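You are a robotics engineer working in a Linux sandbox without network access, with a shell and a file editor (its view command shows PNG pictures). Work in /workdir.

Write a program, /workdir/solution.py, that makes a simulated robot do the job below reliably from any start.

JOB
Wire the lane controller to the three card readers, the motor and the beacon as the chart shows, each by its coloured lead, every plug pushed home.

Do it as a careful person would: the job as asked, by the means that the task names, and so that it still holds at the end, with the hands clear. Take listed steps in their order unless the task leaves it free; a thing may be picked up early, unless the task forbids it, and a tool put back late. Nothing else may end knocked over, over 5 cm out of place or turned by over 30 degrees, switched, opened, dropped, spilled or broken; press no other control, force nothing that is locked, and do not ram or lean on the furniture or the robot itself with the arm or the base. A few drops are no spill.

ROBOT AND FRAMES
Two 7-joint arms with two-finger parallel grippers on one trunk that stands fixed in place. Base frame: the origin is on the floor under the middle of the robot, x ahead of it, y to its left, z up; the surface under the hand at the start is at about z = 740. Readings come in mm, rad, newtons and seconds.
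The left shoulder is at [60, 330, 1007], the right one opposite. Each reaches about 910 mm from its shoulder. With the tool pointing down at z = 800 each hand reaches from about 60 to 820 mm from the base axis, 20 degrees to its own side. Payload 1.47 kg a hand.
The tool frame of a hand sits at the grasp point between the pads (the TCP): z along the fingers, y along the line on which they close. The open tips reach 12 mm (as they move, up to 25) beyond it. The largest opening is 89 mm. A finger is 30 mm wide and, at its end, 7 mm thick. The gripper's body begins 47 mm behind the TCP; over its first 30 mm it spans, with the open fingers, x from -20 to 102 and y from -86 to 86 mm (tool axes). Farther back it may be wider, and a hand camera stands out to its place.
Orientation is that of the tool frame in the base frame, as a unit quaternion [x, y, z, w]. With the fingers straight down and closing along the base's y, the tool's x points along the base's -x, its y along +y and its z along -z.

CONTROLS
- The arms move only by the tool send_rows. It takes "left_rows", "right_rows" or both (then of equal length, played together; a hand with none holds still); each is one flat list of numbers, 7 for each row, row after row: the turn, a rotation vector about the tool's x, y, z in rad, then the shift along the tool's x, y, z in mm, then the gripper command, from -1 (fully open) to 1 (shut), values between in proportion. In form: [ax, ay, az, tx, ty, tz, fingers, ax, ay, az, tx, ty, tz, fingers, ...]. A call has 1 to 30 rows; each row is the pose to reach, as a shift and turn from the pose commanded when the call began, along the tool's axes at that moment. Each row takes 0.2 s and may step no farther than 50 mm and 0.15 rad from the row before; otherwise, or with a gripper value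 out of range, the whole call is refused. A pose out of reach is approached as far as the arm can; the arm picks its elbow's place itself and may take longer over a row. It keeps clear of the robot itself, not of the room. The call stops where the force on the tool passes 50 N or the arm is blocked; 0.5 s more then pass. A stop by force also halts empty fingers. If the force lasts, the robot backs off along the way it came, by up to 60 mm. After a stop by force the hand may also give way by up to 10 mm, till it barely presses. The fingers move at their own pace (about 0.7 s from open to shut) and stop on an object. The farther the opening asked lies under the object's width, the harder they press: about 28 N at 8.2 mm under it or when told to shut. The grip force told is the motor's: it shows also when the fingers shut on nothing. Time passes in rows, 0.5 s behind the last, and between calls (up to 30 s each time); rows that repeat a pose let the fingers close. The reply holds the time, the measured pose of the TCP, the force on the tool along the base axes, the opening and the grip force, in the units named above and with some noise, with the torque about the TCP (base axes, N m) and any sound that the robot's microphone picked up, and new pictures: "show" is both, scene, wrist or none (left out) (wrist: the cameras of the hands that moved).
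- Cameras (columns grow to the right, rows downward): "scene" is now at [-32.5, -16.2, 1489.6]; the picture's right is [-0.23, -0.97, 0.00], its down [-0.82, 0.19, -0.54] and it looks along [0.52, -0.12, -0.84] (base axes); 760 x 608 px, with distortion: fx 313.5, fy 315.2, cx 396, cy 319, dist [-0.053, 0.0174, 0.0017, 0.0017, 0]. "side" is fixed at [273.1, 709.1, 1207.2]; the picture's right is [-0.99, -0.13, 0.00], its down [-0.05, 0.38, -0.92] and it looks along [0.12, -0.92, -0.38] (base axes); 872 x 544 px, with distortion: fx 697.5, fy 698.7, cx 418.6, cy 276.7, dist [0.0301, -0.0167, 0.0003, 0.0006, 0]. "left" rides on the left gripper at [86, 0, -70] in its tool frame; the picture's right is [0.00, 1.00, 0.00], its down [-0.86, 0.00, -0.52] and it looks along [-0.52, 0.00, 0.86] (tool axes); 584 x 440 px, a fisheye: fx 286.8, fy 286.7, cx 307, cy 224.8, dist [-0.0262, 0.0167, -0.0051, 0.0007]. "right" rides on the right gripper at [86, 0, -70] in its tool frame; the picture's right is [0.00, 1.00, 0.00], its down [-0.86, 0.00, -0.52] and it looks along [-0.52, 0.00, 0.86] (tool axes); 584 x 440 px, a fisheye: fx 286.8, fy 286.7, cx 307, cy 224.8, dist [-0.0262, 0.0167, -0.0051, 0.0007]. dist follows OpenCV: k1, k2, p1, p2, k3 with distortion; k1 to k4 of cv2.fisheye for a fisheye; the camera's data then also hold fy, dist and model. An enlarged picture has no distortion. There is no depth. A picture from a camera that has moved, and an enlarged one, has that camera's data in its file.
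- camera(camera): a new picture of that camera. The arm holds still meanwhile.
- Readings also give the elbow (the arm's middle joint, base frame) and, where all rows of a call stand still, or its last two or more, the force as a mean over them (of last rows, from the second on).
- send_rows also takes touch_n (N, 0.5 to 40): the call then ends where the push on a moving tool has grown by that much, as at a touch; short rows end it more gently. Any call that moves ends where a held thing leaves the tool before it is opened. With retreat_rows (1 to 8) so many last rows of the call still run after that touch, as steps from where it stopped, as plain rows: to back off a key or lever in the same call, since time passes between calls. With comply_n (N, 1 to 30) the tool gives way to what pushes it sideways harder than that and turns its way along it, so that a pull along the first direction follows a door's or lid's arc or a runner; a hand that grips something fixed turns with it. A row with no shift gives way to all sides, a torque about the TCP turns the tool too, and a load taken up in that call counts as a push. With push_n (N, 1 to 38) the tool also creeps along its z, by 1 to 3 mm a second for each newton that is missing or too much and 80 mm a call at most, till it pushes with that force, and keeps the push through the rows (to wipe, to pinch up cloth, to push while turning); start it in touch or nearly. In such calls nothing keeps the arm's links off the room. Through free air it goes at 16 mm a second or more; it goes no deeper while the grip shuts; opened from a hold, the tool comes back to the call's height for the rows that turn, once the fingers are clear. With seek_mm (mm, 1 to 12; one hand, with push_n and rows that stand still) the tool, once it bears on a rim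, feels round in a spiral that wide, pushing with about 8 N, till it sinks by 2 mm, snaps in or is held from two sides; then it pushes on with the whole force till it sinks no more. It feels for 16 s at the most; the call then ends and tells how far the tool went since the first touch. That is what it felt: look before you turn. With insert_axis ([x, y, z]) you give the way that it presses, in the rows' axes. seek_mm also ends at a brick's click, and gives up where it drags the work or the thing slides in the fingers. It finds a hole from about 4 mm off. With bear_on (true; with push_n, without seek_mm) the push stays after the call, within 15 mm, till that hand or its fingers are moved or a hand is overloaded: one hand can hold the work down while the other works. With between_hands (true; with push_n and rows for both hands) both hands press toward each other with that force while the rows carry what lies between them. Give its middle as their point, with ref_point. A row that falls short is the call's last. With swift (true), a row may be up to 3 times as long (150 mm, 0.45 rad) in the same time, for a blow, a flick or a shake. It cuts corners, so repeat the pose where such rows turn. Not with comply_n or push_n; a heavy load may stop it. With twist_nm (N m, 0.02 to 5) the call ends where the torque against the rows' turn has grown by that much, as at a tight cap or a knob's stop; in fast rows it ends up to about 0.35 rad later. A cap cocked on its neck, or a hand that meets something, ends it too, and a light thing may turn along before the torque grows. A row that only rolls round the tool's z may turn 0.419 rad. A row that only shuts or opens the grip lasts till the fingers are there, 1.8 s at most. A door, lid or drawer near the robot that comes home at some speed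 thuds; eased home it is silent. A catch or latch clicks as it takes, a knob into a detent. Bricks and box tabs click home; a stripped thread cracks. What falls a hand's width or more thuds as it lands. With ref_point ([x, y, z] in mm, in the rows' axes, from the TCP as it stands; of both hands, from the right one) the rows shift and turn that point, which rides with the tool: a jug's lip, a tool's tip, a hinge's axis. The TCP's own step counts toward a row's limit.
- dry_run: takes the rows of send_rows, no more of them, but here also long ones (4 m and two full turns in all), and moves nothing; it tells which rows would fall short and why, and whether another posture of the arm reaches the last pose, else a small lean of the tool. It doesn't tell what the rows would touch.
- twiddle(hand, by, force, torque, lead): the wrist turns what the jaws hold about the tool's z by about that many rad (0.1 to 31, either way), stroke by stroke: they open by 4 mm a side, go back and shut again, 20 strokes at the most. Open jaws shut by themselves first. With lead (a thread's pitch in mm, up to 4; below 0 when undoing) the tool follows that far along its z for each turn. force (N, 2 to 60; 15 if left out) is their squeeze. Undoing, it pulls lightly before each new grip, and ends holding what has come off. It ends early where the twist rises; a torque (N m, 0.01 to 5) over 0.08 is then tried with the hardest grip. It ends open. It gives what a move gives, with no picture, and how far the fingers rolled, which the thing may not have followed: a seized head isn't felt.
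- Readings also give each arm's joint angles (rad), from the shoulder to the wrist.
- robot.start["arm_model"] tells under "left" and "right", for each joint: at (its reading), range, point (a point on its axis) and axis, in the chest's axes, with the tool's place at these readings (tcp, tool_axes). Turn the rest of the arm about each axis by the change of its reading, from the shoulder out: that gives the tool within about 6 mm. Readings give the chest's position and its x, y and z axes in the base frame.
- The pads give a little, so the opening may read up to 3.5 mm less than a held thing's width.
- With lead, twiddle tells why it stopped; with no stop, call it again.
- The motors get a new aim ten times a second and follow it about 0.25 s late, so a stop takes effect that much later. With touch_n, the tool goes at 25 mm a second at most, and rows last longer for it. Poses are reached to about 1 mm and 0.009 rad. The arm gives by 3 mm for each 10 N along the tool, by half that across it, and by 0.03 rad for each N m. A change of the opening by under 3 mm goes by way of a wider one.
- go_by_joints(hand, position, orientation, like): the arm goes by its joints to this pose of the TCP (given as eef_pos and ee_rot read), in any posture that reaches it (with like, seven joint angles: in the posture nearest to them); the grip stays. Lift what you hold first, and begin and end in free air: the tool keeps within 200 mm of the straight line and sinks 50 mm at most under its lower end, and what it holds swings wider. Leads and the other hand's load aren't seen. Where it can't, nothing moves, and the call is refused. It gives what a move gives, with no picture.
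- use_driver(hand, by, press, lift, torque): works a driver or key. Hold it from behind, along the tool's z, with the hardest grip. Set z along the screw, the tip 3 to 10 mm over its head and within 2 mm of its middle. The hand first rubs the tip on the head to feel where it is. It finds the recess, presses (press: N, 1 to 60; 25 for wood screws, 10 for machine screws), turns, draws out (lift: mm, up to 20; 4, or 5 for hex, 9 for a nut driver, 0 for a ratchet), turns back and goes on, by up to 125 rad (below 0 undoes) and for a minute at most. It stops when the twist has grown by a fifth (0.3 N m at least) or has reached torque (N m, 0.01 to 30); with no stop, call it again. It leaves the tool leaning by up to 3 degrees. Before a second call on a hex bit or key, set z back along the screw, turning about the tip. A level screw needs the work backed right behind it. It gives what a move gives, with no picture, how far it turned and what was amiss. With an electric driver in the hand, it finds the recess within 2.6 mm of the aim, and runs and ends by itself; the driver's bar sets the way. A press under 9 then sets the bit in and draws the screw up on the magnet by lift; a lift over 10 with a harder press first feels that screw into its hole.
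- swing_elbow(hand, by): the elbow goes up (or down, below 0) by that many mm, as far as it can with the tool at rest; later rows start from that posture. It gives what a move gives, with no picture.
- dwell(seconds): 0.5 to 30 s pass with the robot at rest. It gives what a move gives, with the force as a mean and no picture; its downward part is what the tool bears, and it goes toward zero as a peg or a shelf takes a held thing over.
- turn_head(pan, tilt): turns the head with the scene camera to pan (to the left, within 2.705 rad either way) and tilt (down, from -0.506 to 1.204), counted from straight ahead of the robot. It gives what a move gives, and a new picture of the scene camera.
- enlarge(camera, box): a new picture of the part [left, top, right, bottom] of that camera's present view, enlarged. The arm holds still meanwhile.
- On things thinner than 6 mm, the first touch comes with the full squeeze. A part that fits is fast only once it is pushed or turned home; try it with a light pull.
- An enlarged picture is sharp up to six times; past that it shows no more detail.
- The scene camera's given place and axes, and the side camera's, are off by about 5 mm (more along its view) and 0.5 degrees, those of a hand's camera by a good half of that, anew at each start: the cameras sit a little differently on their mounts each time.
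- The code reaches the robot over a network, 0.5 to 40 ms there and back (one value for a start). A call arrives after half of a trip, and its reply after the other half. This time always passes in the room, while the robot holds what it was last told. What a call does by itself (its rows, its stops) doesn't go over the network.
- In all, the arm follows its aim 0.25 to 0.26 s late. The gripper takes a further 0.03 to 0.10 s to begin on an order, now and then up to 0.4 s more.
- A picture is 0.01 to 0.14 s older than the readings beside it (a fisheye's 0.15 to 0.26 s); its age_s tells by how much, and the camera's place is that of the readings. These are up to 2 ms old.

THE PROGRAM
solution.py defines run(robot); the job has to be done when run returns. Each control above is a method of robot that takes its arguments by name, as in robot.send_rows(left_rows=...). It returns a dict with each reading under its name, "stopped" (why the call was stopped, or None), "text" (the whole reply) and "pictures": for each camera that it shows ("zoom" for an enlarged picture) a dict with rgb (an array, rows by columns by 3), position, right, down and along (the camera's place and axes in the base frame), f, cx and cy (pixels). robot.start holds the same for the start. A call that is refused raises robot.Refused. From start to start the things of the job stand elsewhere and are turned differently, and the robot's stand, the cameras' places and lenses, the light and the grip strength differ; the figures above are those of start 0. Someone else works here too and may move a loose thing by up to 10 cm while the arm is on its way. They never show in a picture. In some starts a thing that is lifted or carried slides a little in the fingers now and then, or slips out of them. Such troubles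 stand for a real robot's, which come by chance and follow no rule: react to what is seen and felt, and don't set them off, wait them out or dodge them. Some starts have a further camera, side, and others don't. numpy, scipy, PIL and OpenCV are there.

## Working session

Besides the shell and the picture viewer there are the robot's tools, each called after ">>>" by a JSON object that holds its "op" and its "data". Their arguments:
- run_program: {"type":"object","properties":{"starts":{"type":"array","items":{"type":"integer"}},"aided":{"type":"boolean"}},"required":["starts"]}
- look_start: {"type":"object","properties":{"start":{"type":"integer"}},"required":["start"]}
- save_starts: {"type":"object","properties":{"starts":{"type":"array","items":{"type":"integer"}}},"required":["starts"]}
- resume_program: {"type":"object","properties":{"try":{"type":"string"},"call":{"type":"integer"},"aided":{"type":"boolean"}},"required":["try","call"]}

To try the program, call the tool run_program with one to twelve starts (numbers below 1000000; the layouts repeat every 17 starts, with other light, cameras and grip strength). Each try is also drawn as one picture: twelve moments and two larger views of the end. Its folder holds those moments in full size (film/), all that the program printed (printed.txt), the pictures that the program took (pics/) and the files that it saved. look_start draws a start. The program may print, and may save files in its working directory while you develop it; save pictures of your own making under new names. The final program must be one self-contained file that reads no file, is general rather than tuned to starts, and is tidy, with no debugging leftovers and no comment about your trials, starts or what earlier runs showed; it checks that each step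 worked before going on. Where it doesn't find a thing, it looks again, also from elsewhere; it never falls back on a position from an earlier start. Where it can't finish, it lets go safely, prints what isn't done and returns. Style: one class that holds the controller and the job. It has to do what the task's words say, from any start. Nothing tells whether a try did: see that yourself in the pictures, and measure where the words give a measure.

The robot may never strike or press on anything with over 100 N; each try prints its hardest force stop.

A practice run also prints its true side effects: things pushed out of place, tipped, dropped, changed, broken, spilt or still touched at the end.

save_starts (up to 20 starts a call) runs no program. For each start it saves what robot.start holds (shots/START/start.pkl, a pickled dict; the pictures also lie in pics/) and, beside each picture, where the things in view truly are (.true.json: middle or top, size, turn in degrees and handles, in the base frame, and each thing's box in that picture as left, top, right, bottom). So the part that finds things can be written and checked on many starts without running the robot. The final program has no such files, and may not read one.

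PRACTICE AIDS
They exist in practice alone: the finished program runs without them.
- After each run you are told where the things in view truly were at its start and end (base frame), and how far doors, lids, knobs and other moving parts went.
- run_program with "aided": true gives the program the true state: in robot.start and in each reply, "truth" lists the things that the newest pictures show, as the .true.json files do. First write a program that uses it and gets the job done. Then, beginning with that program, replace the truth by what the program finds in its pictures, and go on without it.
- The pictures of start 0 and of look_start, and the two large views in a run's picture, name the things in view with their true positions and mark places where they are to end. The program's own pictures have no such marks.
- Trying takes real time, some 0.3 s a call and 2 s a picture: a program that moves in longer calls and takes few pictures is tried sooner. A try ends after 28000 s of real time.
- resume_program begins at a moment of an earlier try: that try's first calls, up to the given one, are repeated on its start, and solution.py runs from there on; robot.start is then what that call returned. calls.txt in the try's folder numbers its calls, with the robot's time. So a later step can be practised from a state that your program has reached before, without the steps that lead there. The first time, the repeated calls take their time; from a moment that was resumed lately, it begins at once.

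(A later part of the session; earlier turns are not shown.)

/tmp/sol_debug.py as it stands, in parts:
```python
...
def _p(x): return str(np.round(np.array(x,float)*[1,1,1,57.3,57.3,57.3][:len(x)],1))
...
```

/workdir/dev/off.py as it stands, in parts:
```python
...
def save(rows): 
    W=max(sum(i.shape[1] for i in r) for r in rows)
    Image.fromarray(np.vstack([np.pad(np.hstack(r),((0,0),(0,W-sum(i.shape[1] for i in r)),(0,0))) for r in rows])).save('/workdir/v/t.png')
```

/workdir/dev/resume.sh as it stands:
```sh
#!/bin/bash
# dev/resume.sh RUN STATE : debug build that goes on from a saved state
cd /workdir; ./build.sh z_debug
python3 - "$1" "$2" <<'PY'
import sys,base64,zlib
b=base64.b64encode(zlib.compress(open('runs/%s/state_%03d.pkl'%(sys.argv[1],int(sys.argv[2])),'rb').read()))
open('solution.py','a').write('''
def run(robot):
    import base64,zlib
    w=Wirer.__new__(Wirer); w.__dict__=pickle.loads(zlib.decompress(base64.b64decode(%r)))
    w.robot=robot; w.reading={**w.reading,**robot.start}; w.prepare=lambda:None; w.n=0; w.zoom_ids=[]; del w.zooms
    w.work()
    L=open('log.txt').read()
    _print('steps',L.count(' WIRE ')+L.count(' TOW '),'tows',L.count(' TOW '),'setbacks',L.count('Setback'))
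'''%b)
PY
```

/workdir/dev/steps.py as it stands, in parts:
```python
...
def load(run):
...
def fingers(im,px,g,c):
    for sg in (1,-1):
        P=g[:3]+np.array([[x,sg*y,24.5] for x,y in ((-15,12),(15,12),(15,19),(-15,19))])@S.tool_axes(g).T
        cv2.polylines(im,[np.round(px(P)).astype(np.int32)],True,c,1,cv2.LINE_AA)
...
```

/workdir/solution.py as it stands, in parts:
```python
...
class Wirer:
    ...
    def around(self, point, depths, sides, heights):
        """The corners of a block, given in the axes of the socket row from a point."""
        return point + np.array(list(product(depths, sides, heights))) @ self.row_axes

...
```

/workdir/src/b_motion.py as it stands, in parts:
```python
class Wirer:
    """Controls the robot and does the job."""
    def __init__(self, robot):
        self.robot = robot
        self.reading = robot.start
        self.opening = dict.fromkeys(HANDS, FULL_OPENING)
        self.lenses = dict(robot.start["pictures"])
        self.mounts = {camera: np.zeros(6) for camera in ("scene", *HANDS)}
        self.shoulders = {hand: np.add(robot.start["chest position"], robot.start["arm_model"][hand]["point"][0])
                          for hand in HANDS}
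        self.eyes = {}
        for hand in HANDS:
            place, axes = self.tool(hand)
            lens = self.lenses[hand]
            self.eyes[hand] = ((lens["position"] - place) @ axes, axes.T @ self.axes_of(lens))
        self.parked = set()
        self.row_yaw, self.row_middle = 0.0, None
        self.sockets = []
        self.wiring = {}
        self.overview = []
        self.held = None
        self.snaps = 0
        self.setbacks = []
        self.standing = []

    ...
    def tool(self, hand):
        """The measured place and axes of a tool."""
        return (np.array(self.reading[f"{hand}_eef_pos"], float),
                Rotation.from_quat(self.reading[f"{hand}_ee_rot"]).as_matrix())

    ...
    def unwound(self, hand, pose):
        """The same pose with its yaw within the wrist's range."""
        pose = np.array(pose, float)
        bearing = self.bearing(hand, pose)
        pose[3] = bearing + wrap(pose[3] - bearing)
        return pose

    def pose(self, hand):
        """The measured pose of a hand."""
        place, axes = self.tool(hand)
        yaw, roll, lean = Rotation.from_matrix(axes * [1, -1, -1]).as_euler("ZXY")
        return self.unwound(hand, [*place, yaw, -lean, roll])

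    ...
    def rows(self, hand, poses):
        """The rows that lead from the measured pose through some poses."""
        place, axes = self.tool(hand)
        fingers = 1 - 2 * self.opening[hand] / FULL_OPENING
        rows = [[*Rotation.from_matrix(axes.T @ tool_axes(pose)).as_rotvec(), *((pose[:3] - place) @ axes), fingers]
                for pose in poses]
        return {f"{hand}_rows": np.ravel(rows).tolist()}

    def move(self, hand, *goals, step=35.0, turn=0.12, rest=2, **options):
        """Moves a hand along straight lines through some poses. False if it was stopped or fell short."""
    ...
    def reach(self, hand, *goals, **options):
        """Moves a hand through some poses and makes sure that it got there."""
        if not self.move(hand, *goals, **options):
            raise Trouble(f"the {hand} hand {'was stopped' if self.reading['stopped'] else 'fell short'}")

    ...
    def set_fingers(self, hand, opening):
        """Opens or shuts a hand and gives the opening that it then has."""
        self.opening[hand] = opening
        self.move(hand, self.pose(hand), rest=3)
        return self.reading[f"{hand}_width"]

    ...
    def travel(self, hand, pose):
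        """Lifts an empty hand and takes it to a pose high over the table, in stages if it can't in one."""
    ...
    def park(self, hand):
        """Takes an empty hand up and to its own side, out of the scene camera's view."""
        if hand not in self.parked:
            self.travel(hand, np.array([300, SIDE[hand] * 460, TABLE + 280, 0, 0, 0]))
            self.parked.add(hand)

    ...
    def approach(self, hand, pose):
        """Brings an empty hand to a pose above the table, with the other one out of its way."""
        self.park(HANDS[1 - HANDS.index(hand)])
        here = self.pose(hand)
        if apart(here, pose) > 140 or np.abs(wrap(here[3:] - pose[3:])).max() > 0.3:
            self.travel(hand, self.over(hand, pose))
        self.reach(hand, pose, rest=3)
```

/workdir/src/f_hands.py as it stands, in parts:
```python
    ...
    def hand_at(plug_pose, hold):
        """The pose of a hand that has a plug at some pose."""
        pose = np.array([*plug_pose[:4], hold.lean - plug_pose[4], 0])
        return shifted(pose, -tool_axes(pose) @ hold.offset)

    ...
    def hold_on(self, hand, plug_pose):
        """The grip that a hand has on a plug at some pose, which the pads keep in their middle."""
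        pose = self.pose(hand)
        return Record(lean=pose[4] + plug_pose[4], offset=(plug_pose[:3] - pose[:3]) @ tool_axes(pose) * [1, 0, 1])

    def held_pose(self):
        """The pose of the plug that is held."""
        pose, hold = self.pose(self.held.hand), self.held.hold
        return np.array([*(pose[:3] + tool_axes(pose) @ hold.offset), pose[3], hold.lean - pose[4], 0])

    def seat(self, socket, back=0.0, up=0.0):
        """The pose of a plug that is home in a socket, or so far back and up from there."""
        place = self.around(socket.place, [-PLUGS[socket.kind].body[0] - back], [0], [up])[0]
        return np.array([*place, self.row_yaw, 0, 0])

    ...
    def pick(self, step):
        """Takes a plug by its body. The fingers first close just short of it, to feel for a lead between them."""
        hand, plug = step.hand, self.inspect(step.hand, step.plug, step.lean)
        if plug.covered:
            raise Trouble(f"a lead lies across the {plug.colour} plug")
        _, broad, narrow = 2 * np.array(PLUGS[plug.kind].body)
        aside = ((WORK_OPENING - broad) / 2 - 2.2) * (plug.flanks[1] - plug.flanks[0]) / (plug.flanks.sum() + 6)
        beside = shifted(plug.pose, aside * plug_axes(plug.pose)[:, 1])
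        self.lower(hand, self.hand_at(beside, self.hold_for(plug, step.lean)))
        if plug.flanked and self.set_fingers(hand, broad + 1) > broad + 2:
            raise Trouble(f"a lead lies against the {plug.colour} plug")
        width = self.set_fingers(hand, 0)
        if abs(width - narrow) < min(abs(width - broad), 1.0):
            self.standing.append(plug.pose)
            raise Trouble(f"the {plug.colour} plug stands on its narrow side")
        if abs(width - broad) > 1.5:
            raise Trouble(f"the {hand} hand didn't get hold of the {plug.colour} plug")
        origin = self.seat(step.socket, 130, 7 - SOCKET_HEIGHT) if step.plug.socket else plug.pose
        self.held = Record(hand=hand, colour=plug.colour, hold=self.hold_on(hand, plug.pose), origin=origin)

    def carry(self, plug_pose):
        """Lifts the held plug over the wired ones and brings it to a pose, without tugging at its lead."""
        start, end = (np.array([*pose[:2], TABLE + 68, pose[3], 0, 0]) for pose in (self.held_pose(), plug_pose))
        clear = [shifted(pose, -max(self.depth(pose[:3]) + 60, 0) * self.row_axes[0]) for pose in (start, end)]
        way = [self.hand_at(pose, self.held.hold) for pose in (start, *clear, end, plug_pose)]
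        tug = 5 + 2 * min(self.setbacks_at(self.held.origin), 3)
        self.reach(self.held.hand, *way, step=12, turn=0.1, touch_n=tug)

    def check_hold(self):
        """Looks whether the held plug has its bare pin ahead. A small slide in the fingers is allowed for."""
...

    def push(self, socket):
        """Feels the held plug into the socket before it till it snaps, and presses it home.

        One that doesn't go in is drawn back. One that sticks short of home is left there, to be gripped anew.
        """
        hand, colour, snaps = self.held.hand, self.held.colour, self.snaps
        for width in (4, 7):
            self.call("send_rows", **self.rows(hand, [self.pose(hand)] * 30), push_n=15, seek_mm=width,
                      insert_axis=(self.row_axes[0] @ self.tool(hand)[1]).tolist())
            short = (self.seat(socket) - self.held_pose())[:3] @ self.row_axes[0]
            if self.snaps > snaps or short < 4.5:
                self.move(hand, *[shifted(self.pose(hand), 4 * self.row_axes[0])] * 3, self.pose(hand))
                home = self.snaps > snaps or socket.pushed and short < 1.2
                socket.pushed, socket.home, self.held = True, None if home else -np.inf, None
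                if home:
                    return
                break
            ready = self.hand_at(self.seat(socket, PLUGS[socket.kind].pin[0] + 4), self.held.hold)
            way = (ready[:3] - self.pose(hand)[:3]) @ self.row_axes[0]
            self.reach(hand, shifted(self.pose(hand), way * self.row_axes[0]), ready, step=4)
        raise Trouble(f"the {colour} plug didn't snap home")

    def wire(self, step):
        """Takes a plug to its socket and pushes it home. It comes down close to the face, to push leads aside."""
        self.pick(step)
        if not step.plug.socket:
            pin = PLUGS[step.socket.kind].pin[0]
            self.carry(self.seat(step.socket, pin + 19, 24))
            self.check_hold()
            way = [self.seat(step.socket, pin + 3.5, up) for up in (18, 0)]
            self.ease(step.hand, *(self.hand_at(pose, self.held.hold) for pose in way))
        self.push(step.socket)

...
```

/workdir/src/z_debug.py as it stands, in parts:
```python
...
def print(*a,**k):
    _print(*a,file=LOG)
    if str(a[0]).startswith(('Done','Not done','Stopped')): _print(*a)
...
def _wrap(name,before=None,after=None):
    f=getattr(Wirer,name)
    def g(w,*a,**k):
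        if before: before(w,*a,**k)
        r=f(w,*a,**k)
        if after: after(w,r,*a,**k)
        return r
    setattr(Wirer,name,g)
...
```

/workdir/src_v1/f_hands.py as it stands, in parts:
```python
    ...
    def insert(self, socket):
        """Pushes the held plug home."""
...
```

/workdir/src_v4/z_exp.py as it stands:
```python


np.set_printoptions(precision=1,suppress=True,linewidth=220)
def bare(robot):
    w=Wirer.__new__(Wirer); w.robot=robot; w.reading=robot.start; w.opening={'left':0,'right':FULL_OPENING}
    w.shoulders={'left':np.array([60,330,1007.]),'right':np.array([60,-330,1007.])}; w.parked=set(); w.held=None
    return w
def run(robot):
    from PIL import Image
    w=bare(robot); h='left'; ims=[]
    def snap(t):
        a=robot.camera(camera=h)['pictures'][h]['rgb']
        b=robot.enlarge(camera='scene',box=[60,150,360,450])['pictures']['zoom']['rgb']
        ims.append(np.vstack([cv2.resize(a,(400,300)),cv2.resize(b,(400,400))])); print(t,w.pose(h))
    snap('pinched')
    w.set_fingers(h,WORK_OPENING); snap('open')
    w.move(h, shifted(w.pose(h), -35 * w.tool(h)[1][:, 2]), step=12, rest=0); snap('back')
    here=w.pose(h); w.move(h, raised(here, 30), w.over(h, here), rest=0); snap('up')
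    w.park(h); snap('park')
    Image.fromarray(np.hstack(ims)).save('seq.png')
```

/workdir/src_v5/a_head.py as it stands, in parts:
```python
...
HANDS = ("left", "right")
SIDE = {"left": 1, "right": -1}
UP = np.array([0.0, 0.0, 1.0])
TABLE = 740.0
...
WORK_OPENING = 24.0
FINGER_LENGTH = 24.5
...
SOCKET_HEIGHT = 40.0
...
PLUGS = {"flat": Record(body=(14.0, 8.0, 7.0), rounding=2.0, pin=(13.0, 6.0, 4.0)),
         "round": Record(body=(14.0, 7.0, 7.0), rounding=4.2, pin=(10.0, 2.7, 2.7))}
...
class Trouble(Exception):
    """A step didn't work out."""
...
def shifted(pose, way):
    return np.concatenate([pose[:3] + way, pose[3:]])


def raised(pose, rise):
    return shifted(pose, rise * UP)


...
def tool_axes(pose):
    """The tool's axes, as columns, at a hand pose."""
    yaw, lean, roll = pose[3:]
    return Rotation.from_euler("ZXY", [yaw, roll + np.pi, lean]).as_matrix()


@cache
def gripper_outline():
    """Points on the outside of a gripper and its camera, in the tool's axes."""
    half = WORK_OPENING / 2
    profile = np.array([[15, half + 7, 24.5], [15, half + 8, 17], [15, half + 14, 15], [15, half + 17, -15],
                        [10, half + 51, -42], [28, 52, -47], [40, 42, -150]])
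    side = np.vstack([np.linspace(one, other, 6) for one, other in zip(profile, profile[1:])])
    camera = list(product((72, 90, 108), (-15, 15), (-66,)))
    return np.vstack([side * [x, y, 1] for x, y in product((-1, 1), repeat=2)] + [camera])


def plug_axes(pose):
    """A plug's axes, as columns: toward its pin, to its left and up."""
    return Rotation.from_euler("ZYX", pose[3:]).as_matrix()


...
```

```bash
cd /workdir; ls runs/036_start1116/pics | wc -l; ls runs/036_start1116/pics | tail -12; ls runs/036_start1106/pics | tail -6; cat dev/steps.py; ls dev; cat src/z_exp.py dev/exp.sh
```

```text
474
976_zoom.json
976_zoom.png
979_zoom.json
979_zoom.png
981_zoom.json
981_zoom.png
990_zoom.json
990_zoom.png
991_zoom.json
991_zoom.png
994_zoom.json
994_zoom.png
353_zoom.json
353_zoom.png
362_zoom.json
362_zoom.png
363_zoom.json
363_zoom.png
"""python3 dev/steps.py RUN [first last] : top views of each survey with the step taken"""
import sys; sys.path.insert(0,'dev')
from off import *
import re
def load(run):
    calls=[l.split() for l in open(f'runs/{run}/calls.txt') if l[0].isdigit()]
    pics=sorted(glob.glob(f'runs/{run}/pics/*_zoom.png'))
    out=[]
    for f in sorted(glob.glob(f'runs/{run}/state_*.pkl')):
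        k=int(f[-7:-4]); w=st(run,k)
        sc=[i for i,(n,c) in enumerate(w.zooms) if c=='scene'][-2:]
        out.append((k,w,[pics[i] for i in sc]))
    return out
def zoom(run,n):
    w=st(run,int(sorted(glob.glob(f'runs/{run}/state_*.pkl'))[-1][-7:-4]))
    pics=sorted(glob.glob(f'runs/{run}/pics/*_zoom.png'))
    return [(c,pics[i]) for i,(m,c) in enumerate(w.zooms) if m==n][0]
def top(w,views,g=1.6,W=1000,H=400):
    mid=np.array([*w.row_middle[:2],743.])-160*w.row_axes[0]
    grid=S.sheet(mid,-w.row_axes[1],-w.row_axes[0],W,H,g)
    a,b=[S.flatten(v,v.rgb,grid) for v in views]
    im=np.where(cv2.erode(a.any(2).astype(np.uint8),np.ones((3,3)))[...,None]>0,a,b)
    inv=np.linalg.pinv(grid.frame[:,:2])
    return np.ascontiguousarray(im),lambda p:((np.array(p)[...,:3]-grid.frame[:,2])@inv.T)
def vec(s): return np.array([float(x) for x in s.split()])*[1,1,1,1/57.3,1/57.3,1/57.3][:len(s.split())]
def fingers(im,px,g,c):
    for sg in (1,-1):
        P=g[:3]+np.array([[x,sg*y,24.5] for x,y in ((-15,12),(15,12),(15,19),(-15,19))])@S.tool_axes(g).T
        cv2.polylines(im,[np.round(px(P)).astype(np.int32)],True,c,1,cv2.LINE_AA)
if __name__=='__main__':
    run=sys.argv[1]; L=open(f'runs/{run}/log.txt').read().split('\n'); ims=[]
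    all_=load(run)
    idx=[int(x) for x in sys.argv[2].split(',')] if len(sys.argv)>2 and ',' in sys.argv[2] else range(int(sys.argv[2]),int(sys.argv[3])) if len(sys.argv)>3 else range(len(all_))
    for i in idx:
        if i>=len(all_): break
        k,w,pp=all_[i]; views=[w.view_of('scene',pic(p)) for p in pp]
        im,px=top(w,views); I=lambda p:tuple(np.round(px(p)).astype(int))
        for p in w.plugs:
            if not p.socket: cv2.line(im,I(p.pose),I(p.pose[:3]+30*S.heading(p.pose[3])),(0,0,0),1,cv2.LINE_AA)
        for l in L:
            if l.startswith(f'#{k} ') and (' TOW ' in l or ' WIRE ' in l):
                V=[vec(s) for s in re.findall(r'\[([^\]]*)\]',l)]
                cv2.circle(im,I(V[0]),13,(255,0,255),1,cv2.LINE_AA)
                if ' TOW ' in l:
                    fingers(im,px,V[2],(255,0,255)); fingers(im,px,V[3],(0,255,255)); cv2.arrowedLine(im,I(V[2]),I(V[3]),(0,255,255),1,cv2.LINE_AA)
        cv2.putText(im,f'{i} #{k}',(5,240),0,0.6,(255,0,255),1); ims.append(im)
    save([ims[i:i+3] for i in range(0,len(ims),3)])
base.py
cam.py
ends.py
exp.sh
k1.py
k2.py
kin.py
lg.sh
lib0.py
links.py
log.sh
off.py
outs.py
resume.sh
s1.py
sheet.py
steps.py
t_dir.py
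t_fill.py
t_flip.py
t_held.py
t_match.py
t_miss.py
t_pin.py
t_pinch.py
t_plan.py
t_plugs.py
t_px.py
t_repush.py
t_sight.py
t_sight2.py
t_sock.py
t_top.py
t_tows.py
t_trace.py
t_views.py
t_wired.py


np.set_printoptions(precision=1,suppress=True,linewidth=220)
def run(robot):
    from PIL import Image
    w=saved(robot); h='left'; ims=[]
    def true(r):
        T=[t for t in r['truth'] if t['name']=='yellow plug' and t['centre'][0]<680]
        return [(t['centre'],t['tilt'],t['foot_top_z']) for t in T]
    for x,y,yaw in ((620,220,0),(500,300,-90),(480,420,30),(470,80,-60),(600,420,60),(450,300,-90),(600,200,0),(0,0,0)):
        plug=[p for p in w.survey() if p.colour=='yellow' and not p.socket][0]
        ims.append(cv2.resize(w.overview[0].rgb,(480,330))); print(true(w.reading))
        if not x: break
        try:
            plug=w.inspect(h,plug,0.1)
            w.lower(h,w.hand_at(plug.pose,w.hold_for(plug,0.1))); print('width',w.set_fingers(h,0),'to',x,y,yaw)
            w.held=Record(hand=h,colour='yellow',hold=w.hold_on(h,plug.pose),origin=np.array([x,y,TABLE+8,np.radians(yaw),0,0]))
            w.put_back()
        except Trouble as e: print(e)
        w.let_go(h)
    Image.fromarray(np.vstack([np.hstack(ims[:4]),np.hstack(ims[4:])])).save('seq.png')
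#!/bin/bash
# dev/exp.sh RUN STATE : z_exp build whose w() gives a Wirer from a saved state
cd /workdir; ./build.sh z_exp
python3 - "$1" "$2" <<'PY'
import sys,base64,zlib
b=base64.b64encode(zlib.compress(open('runs/%s/state_%03d.pkl'%(sys.argv[1],int(sys.argv[2])),'rb').read()))
open('solution.py','a').write('''
def saved(robot):
    import base64,zlib,pickle
    w=Wirer.__new__(Wirer); w.__dict__=pickle.loads(zlib.decompress(base64.b64decode(%r)))
    w.robot=robot; w.reading={**w.reading,**robot.start}
    return w
'''%b)
PY
```

View /workdir/runs/036_start1106/film.png

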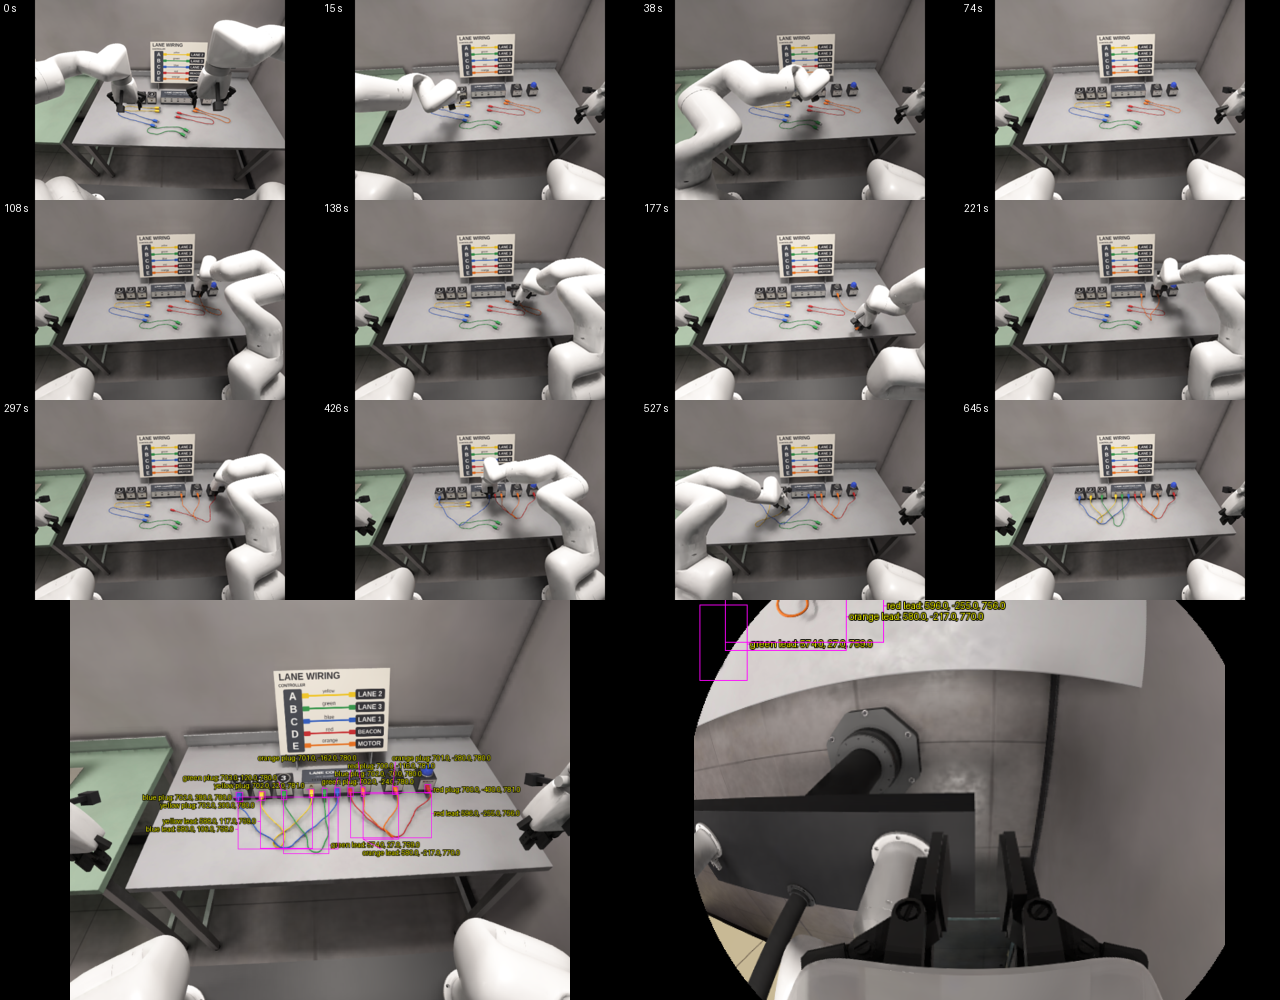

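```bash
cd /workdir && rm -f v/t.png; python3 - <<'PY'
from PIL import Image
import glob
P=sorted(glob.glob('runs/036_start1106/pics/*_zoom.png'))
im=Image.open(P[-1]); print(im.size); im.save('v/t.png')
PY
```

```text
(760, 607)
```

View /workdir/v/t.png

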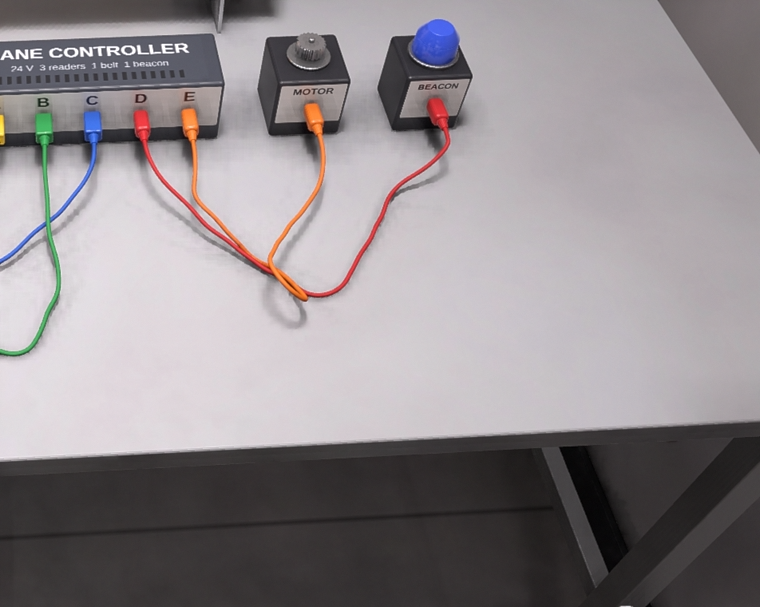

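```bash
cd /workdir && rm -f v/t.png; cat > dev/seq.py <<'PY'
"""python3 dev/seq.py RUN first last : left scene zooms of each survey"""
import sys,glob,json
from PIL import Image, ImageDraw
import numpy as np
run=sys.argv[1]
P=sorted(glob.glob(f'runs/{run}/pics/*_zoom.png'),key=lambda p:int(p.split('/')[-1].split('_')[0]))
S=[p for p in P if json.load(open(p[:-4]+'.json'))['position'][2]>1400]
S=[a for a,b in zip(S,S[1:]) if int(b.split('/')[-1].split('_')[0])-int(a.split('/')[-1].split('_')[0])==1]
print(len(S))
S=S[int(sys.argv[2]):int(sys.argv[3])]
box=[int(x) for x in sys.argv[4].split(',')] if len(sys.argv)>4 else (200,80,760,500)
ims=[]
for p in S:
    im=Image.open(p).crop(box); im=im.resize((400,int(400*im.size[1]/im.size[0]))); ImageDraw.Draw(im).text((3,3),p.split('/')[-1],fill=(255,0,255)); ims.append(np.array(im.convert('RGB')))
while len(ims)%4: ims.append(ims[0]*0)
Image.fromarray(np.vstack([np.hstack(ims[i:i+4]) for i in range(0,len(ims),4)])).save('v/t.png')
PY
python3 dev/seq.py 036_start1116 12 32
```

```text
64
```

View /workdir/v/t.png

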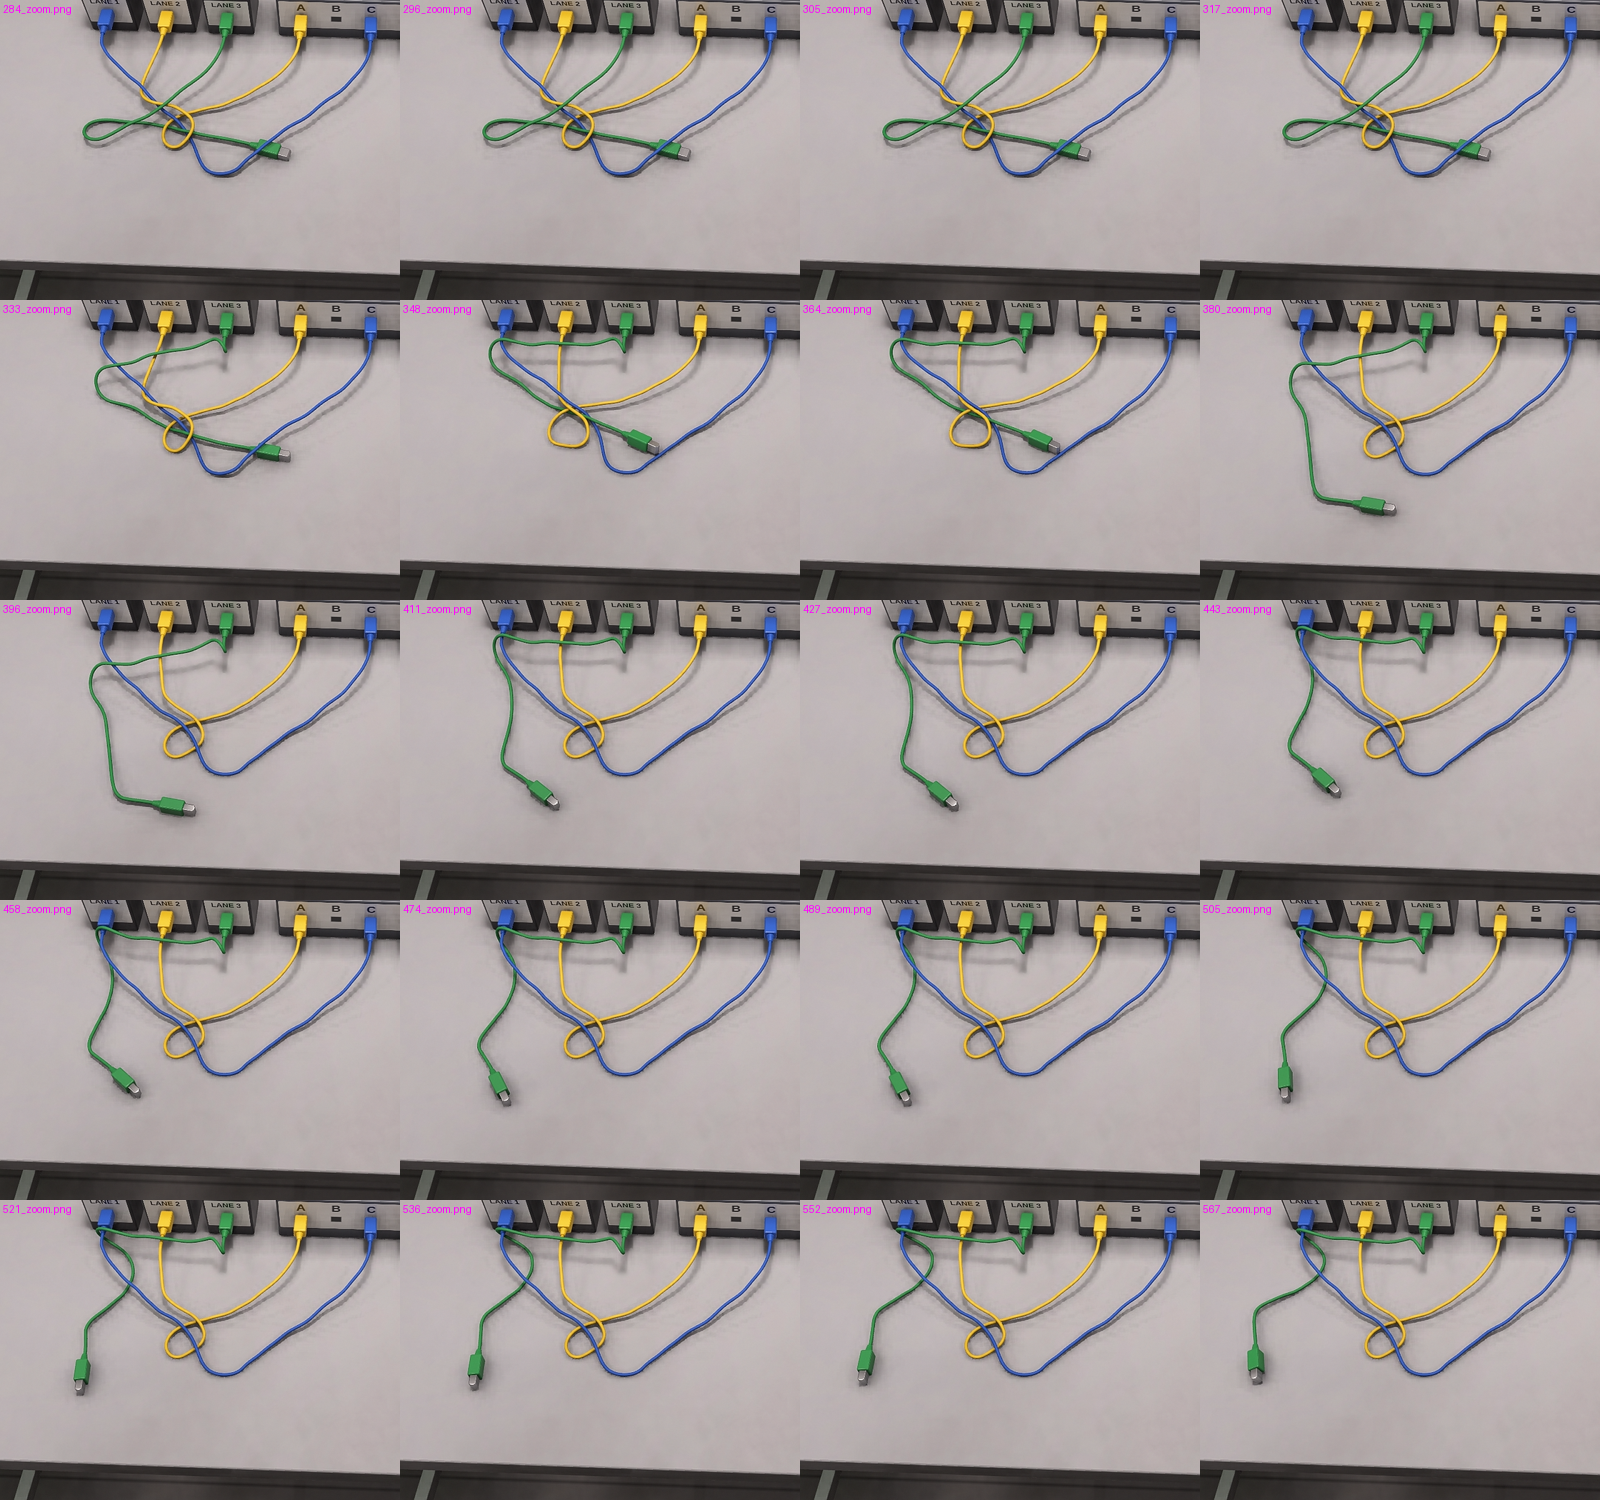

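```bash
cd /workdir && python3 - <<'PY'
p='src/a_head.py'; s=open(p).read()
s=s.replace('''SIDE = {"left": 1, "right": -1}
''','''OTHER = {"left": "right", "right": "left"}
SIDE = {"left": 1, "right": -1}
''')
s=s.replace('''@cache
def gripper_outline():''','''def hand_pose(place, axes):
    """The hand pose of a tool with some place and axes."""
    yaw, roll, lean = Rotation.from_matrix(axes * [1, -1, -1]).as_euler("ZXY")
    return np.array([*place, yaw, -lean, roll])


def twisted(pose, angle):
    """A hand pose, turned about the fingers' own direction."""
    return hand_pose(pose[:3], tool_axes(pose) @ Rotation.from_euler("z", angle).as_matrix())


@cache
def gripper_outline():''')
open(p,'w').write(s)
p='src/b_motion.py'; s=open(p).read()
s=s.replace('''        place, axes = self.tool(hand)
        yaw, roll, lean = Rotation.from_matrix(axes * [1, -1, -1]).as_euler("ZXY")
        return self.unwound(hand, [*place, yaw, -lean, roll])
''','''        return self.unwound(hand, hand_pose(*self.tool(hand)))
''')
s=s.replace('self.park(HANDS[1 - HANDS.index(hand)])','self.park(OTHER[hand])')
open(p,'w').write(s)
p='src/f_hands.py'; s=open(p).read()
s=s.replace('''        width = self.set_fingers(hand, 0)
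        if abs(width - narrow) < min(abs(width - broad), 1.0):
            self.standing.append(plug.pose)
            raise Trouble(f"the {plug.colour} plug stands on its narrow side")
        if abs(width - broad) > 1.5:
            raise Trouble(f"the {hand} hand didn't get hold of the {plug.colour} plug")
        origin = self.seat(step.socket, 130, 7 - SOCKET_HEIGHT) if step.plug.socket else plug.pose
        self.held = Record(hand=hand, colour=plug.colour, hold=self.hold_on(hand, plug.pose), origin=origin)
''','''        width = self.set_fingers(hand, 0)
        if not narrow - 1.2 < width < broad + 1.5:
            raise Trouble(f"the {hand} hand didn't get hold of the {plug.colour} plug")
        on_edge = abs(width - narrow) < abs(width - broad)
        origin = self.seat(step.socket, 130, 7 - SOCKET_HEIGHT) if step.plug.socket else plug.pose
        self.held = Record(hand=hand, colour=plug.colour, origin=origin, on_edge=on_edge,
                           hold=self.hold_on(hand, raised(plug.pose, on_edge * (broad - narrow) / 2)))
''')
s=s.replace('''    def push(self, socket):''','''    def turn_flat(self):
        """Has the other hand twist a plug that is held on edge by its pin, between the opened fingers."""
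        hand, helper, colour = self.held.hand, OTHER[self.held.hand], self.held.colour
        shape = PLUGS[self.wiring[colour][0].kind]
        middle = np.mean([socket.place for socket in self.wiring[colour]], axis=0)
        level = np.array([*self.around(middle, [-170], [0], [28])[0], self.row_yaw - SIDE[hand] * np.pi / 2, 0, 0])
        self.carry(level)
        self.check_hold()
        self.reach(hand, self.hand_at(level + [0, 0, 20, 0, -0.7, 0], self.held.hold), step=12, turn=0.1, touch_n=5)
        plug, span = self.held_pose(), shape.body[0] + 3 + FINGER_LENGTH
        far, near, grip = (shifted(plug * [1, 1, 1, 1, -1, 0] - [0, 0, 0, 0, np.pi / 2, 0],
                                   (span + back) * plug_axes(plug)[:, 0]) for back in (110, 20, 0))
        self.opening[helper] = WORK_OPENING
        try:
            self.travel(helper, far)
            self.reach(helper, near, step=20, rest=3)
            self.reach(helper, grip, step=4, touch_n=5)
            if abs(self.set_fingers(helper, 0) - 2 * shape.pin[2]) > 1.5:
                raise Trouble(f"the {helper} hand didn't get hold of the {colour} plug's pin")
            self.set_fingers(hand, 28)
            self.move(helper, *(twisted(grip, -SIDE[hand] * angle) for angle in np.linspace(0, np.pi / 2, 7)))
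            width = self.set_fingers(hand, 0)
            place, axes = self.tool(helper)
            self.held.hold = self.hold_on(hand, np.array([*(place + span * axes[:, 2]), *plug[3:]]))
        finally:
            self.set_fingers(helper, WORK_OPENING)
            self.move(helper, shifted(self.pose(helper), far[:3] - grip[:3]), step=20, rest=0)
            self.park(helper)
        if abs(width - 2 * shape.body[1]) > 1:
            raise Trouble(f"the {colour} plug wasn't turned flat")

    def push(self, socket):''')
s=s.replace('''        if not step.plug.socket:
            pin =''','''        if not step.plug.socket:
            if self.held.on_edge:
                self.turn_flat()
            pin =''')
open(p,'w').write(s)
PY
python3 - <<'PY'
import sys; sys.path.insert(0,'/workdir')
import subprocess; subprocess.run('/workdir/build.sh')
import numpy as np, os
os.chdir('/tmp')
import solution as S
g=np.array([0,0,0,-np.pi/2,0.7-np.pi/2,0])
for a in np.linspace(0,np.pi/2,4): print(np.degrees(S.twisted(g,-a)[3:]).round(1), S.tool_axes(S.twisted(g,-a))[:,0].round(2), S.tool_axes(S.twisted(g,-a))[:,2].round(2))
PY
cat > /tmp/add.py <<'PY'

def _snap(w,h,o):
    if getattr(w,'flat',0):
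        r=w.robot.send_rows(**w.rows(h,[w.pose(h)]),show='both')
        print('   fingers',h,o,w.reading[h+'_width'],'F',r['left_force'],r['right_force'],[(t['centre'],t['tilt']) for t in r.get('truth',[]) if t['name']==w.held.colour+' plug'],_p(w.held_pose()))
_wrap('turn_flat',before=lambda w:setattr(w,'flat',1),after=lambda w,r:setattr(w,'flat',0))
_wrap('set_fingers',after=lambda w,r,h,o:_snap(w,h,o))
_ns=Wirer.next_step
def ns(w,plugs):
    w.count=getattr(w,'count',0)+1
    w.standing=[]
    return _ns(w,plugs) if w.count<=2 else None
Wirer.next_step=ns
PY
dev/resume.sh 033_start1081 213 && cat /tmp/add.py >> solution.py
```

```text
[-90.  -49.9   0. ] [ 0.  -0.6 -0.8] [-0.   0.8 -0.6]
[-69.6 -45.8  22.5] [ 0.5 -0.6 -0.7] [-0.   0.8 -0.6]
[-41.9 -30.7  41.5] [ 0.9 -0.3 -0.4] [-0.   0.8 -0.6]
[-0.  -0.  49.9] [ 1.  0. -0.] [-0.   0.8 -0.6]
```

>>> {"op": "resume_program", "data": {"try": "033_start1081", "call": 211, "aided": true}}

```text
start 1081: the program ran to its end; ended at 546 s after 63 calls; force stops 0; side effects: none; picture: runs/037_start1081/film.png
truly, at the start (base frame, mm): yellow lead middle [650.0, 191.0, 743.0]; yellow plug middle [632.0, 53.0, 747.0], turned -179.0 degrees; yellow plug middle [672.0, 54.0, 747.0], turned -179.0 degrees; green lead middle [478.0, 383.0, 745.0]; green plug middle [427.0, 254.0, 747.0], turned 171.0 degrees; green plug middle [465.0, 245.0, 747.0], turned 164.0 degrees; blue lead middle [494.0, 339.0, 753.0]; blue plug middle [514.0, 185.0, 748.0], turned -120.0 degrees; blue plug middle [555.0, 198.0, 748.0], turned -114.0 degrees; red lead middle [372.0, -70.0, 736.0]; red plug middle [430.0, 54.0, 747.0], turned -34.0 degrees; red plug middle [463.0, 31.0, 747.0], turned -34.0 degrees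; orange lead middle [642.0, -183.0, 743.0]; orange plug middle [577.0, -66.0, 747.0], turned 28.0 degrees; orange plug middle [612.0, -47.0, 747.0], turned 28.0 degrees
truly, at the end (base frame, mm): yellow lead middle [654.0, 304.0, 759.0]; yellow plug middle [702.0, 350.0, 780.0], turned -90.0 degrees; yellow plug middle [702.0, 172.0, 781.0], turned -90.0 degrees; green lead middle [559.0, 287.0, 745.0]; green plug middle [424.0, 236.0, 747.0], turned 99.0 degrees; green plug middle [458.0, 215.0, 747.0], turned 118.0 degrees; blue lead middle [613.0, 263.0, 762.0]; blue plug middle [702.0, 430.0, 780.0], turned 91.0 degrees; blue plug middle [702.0, 80.0, 781.0], turned -91.0 degrees; red lead middle [588.0, -108.0, 762.0]; red plug middle [701.0, 34.0, 781.0], turned -90.0 degrees; red plug middle [700.0, -250.0, 780.0], turned -90.0 degrees; orange lead middle [570.0, -64.0, 757.0]; orange plug middle [701.0, -12.0, 780.0], turned -90.0 degrees; orange plug middle [701.0, -130.0, 780.0], turned -90.0 degrees
Not done: these leads aren't wired: green.
steps 2 tows 0 setbacks 0
```

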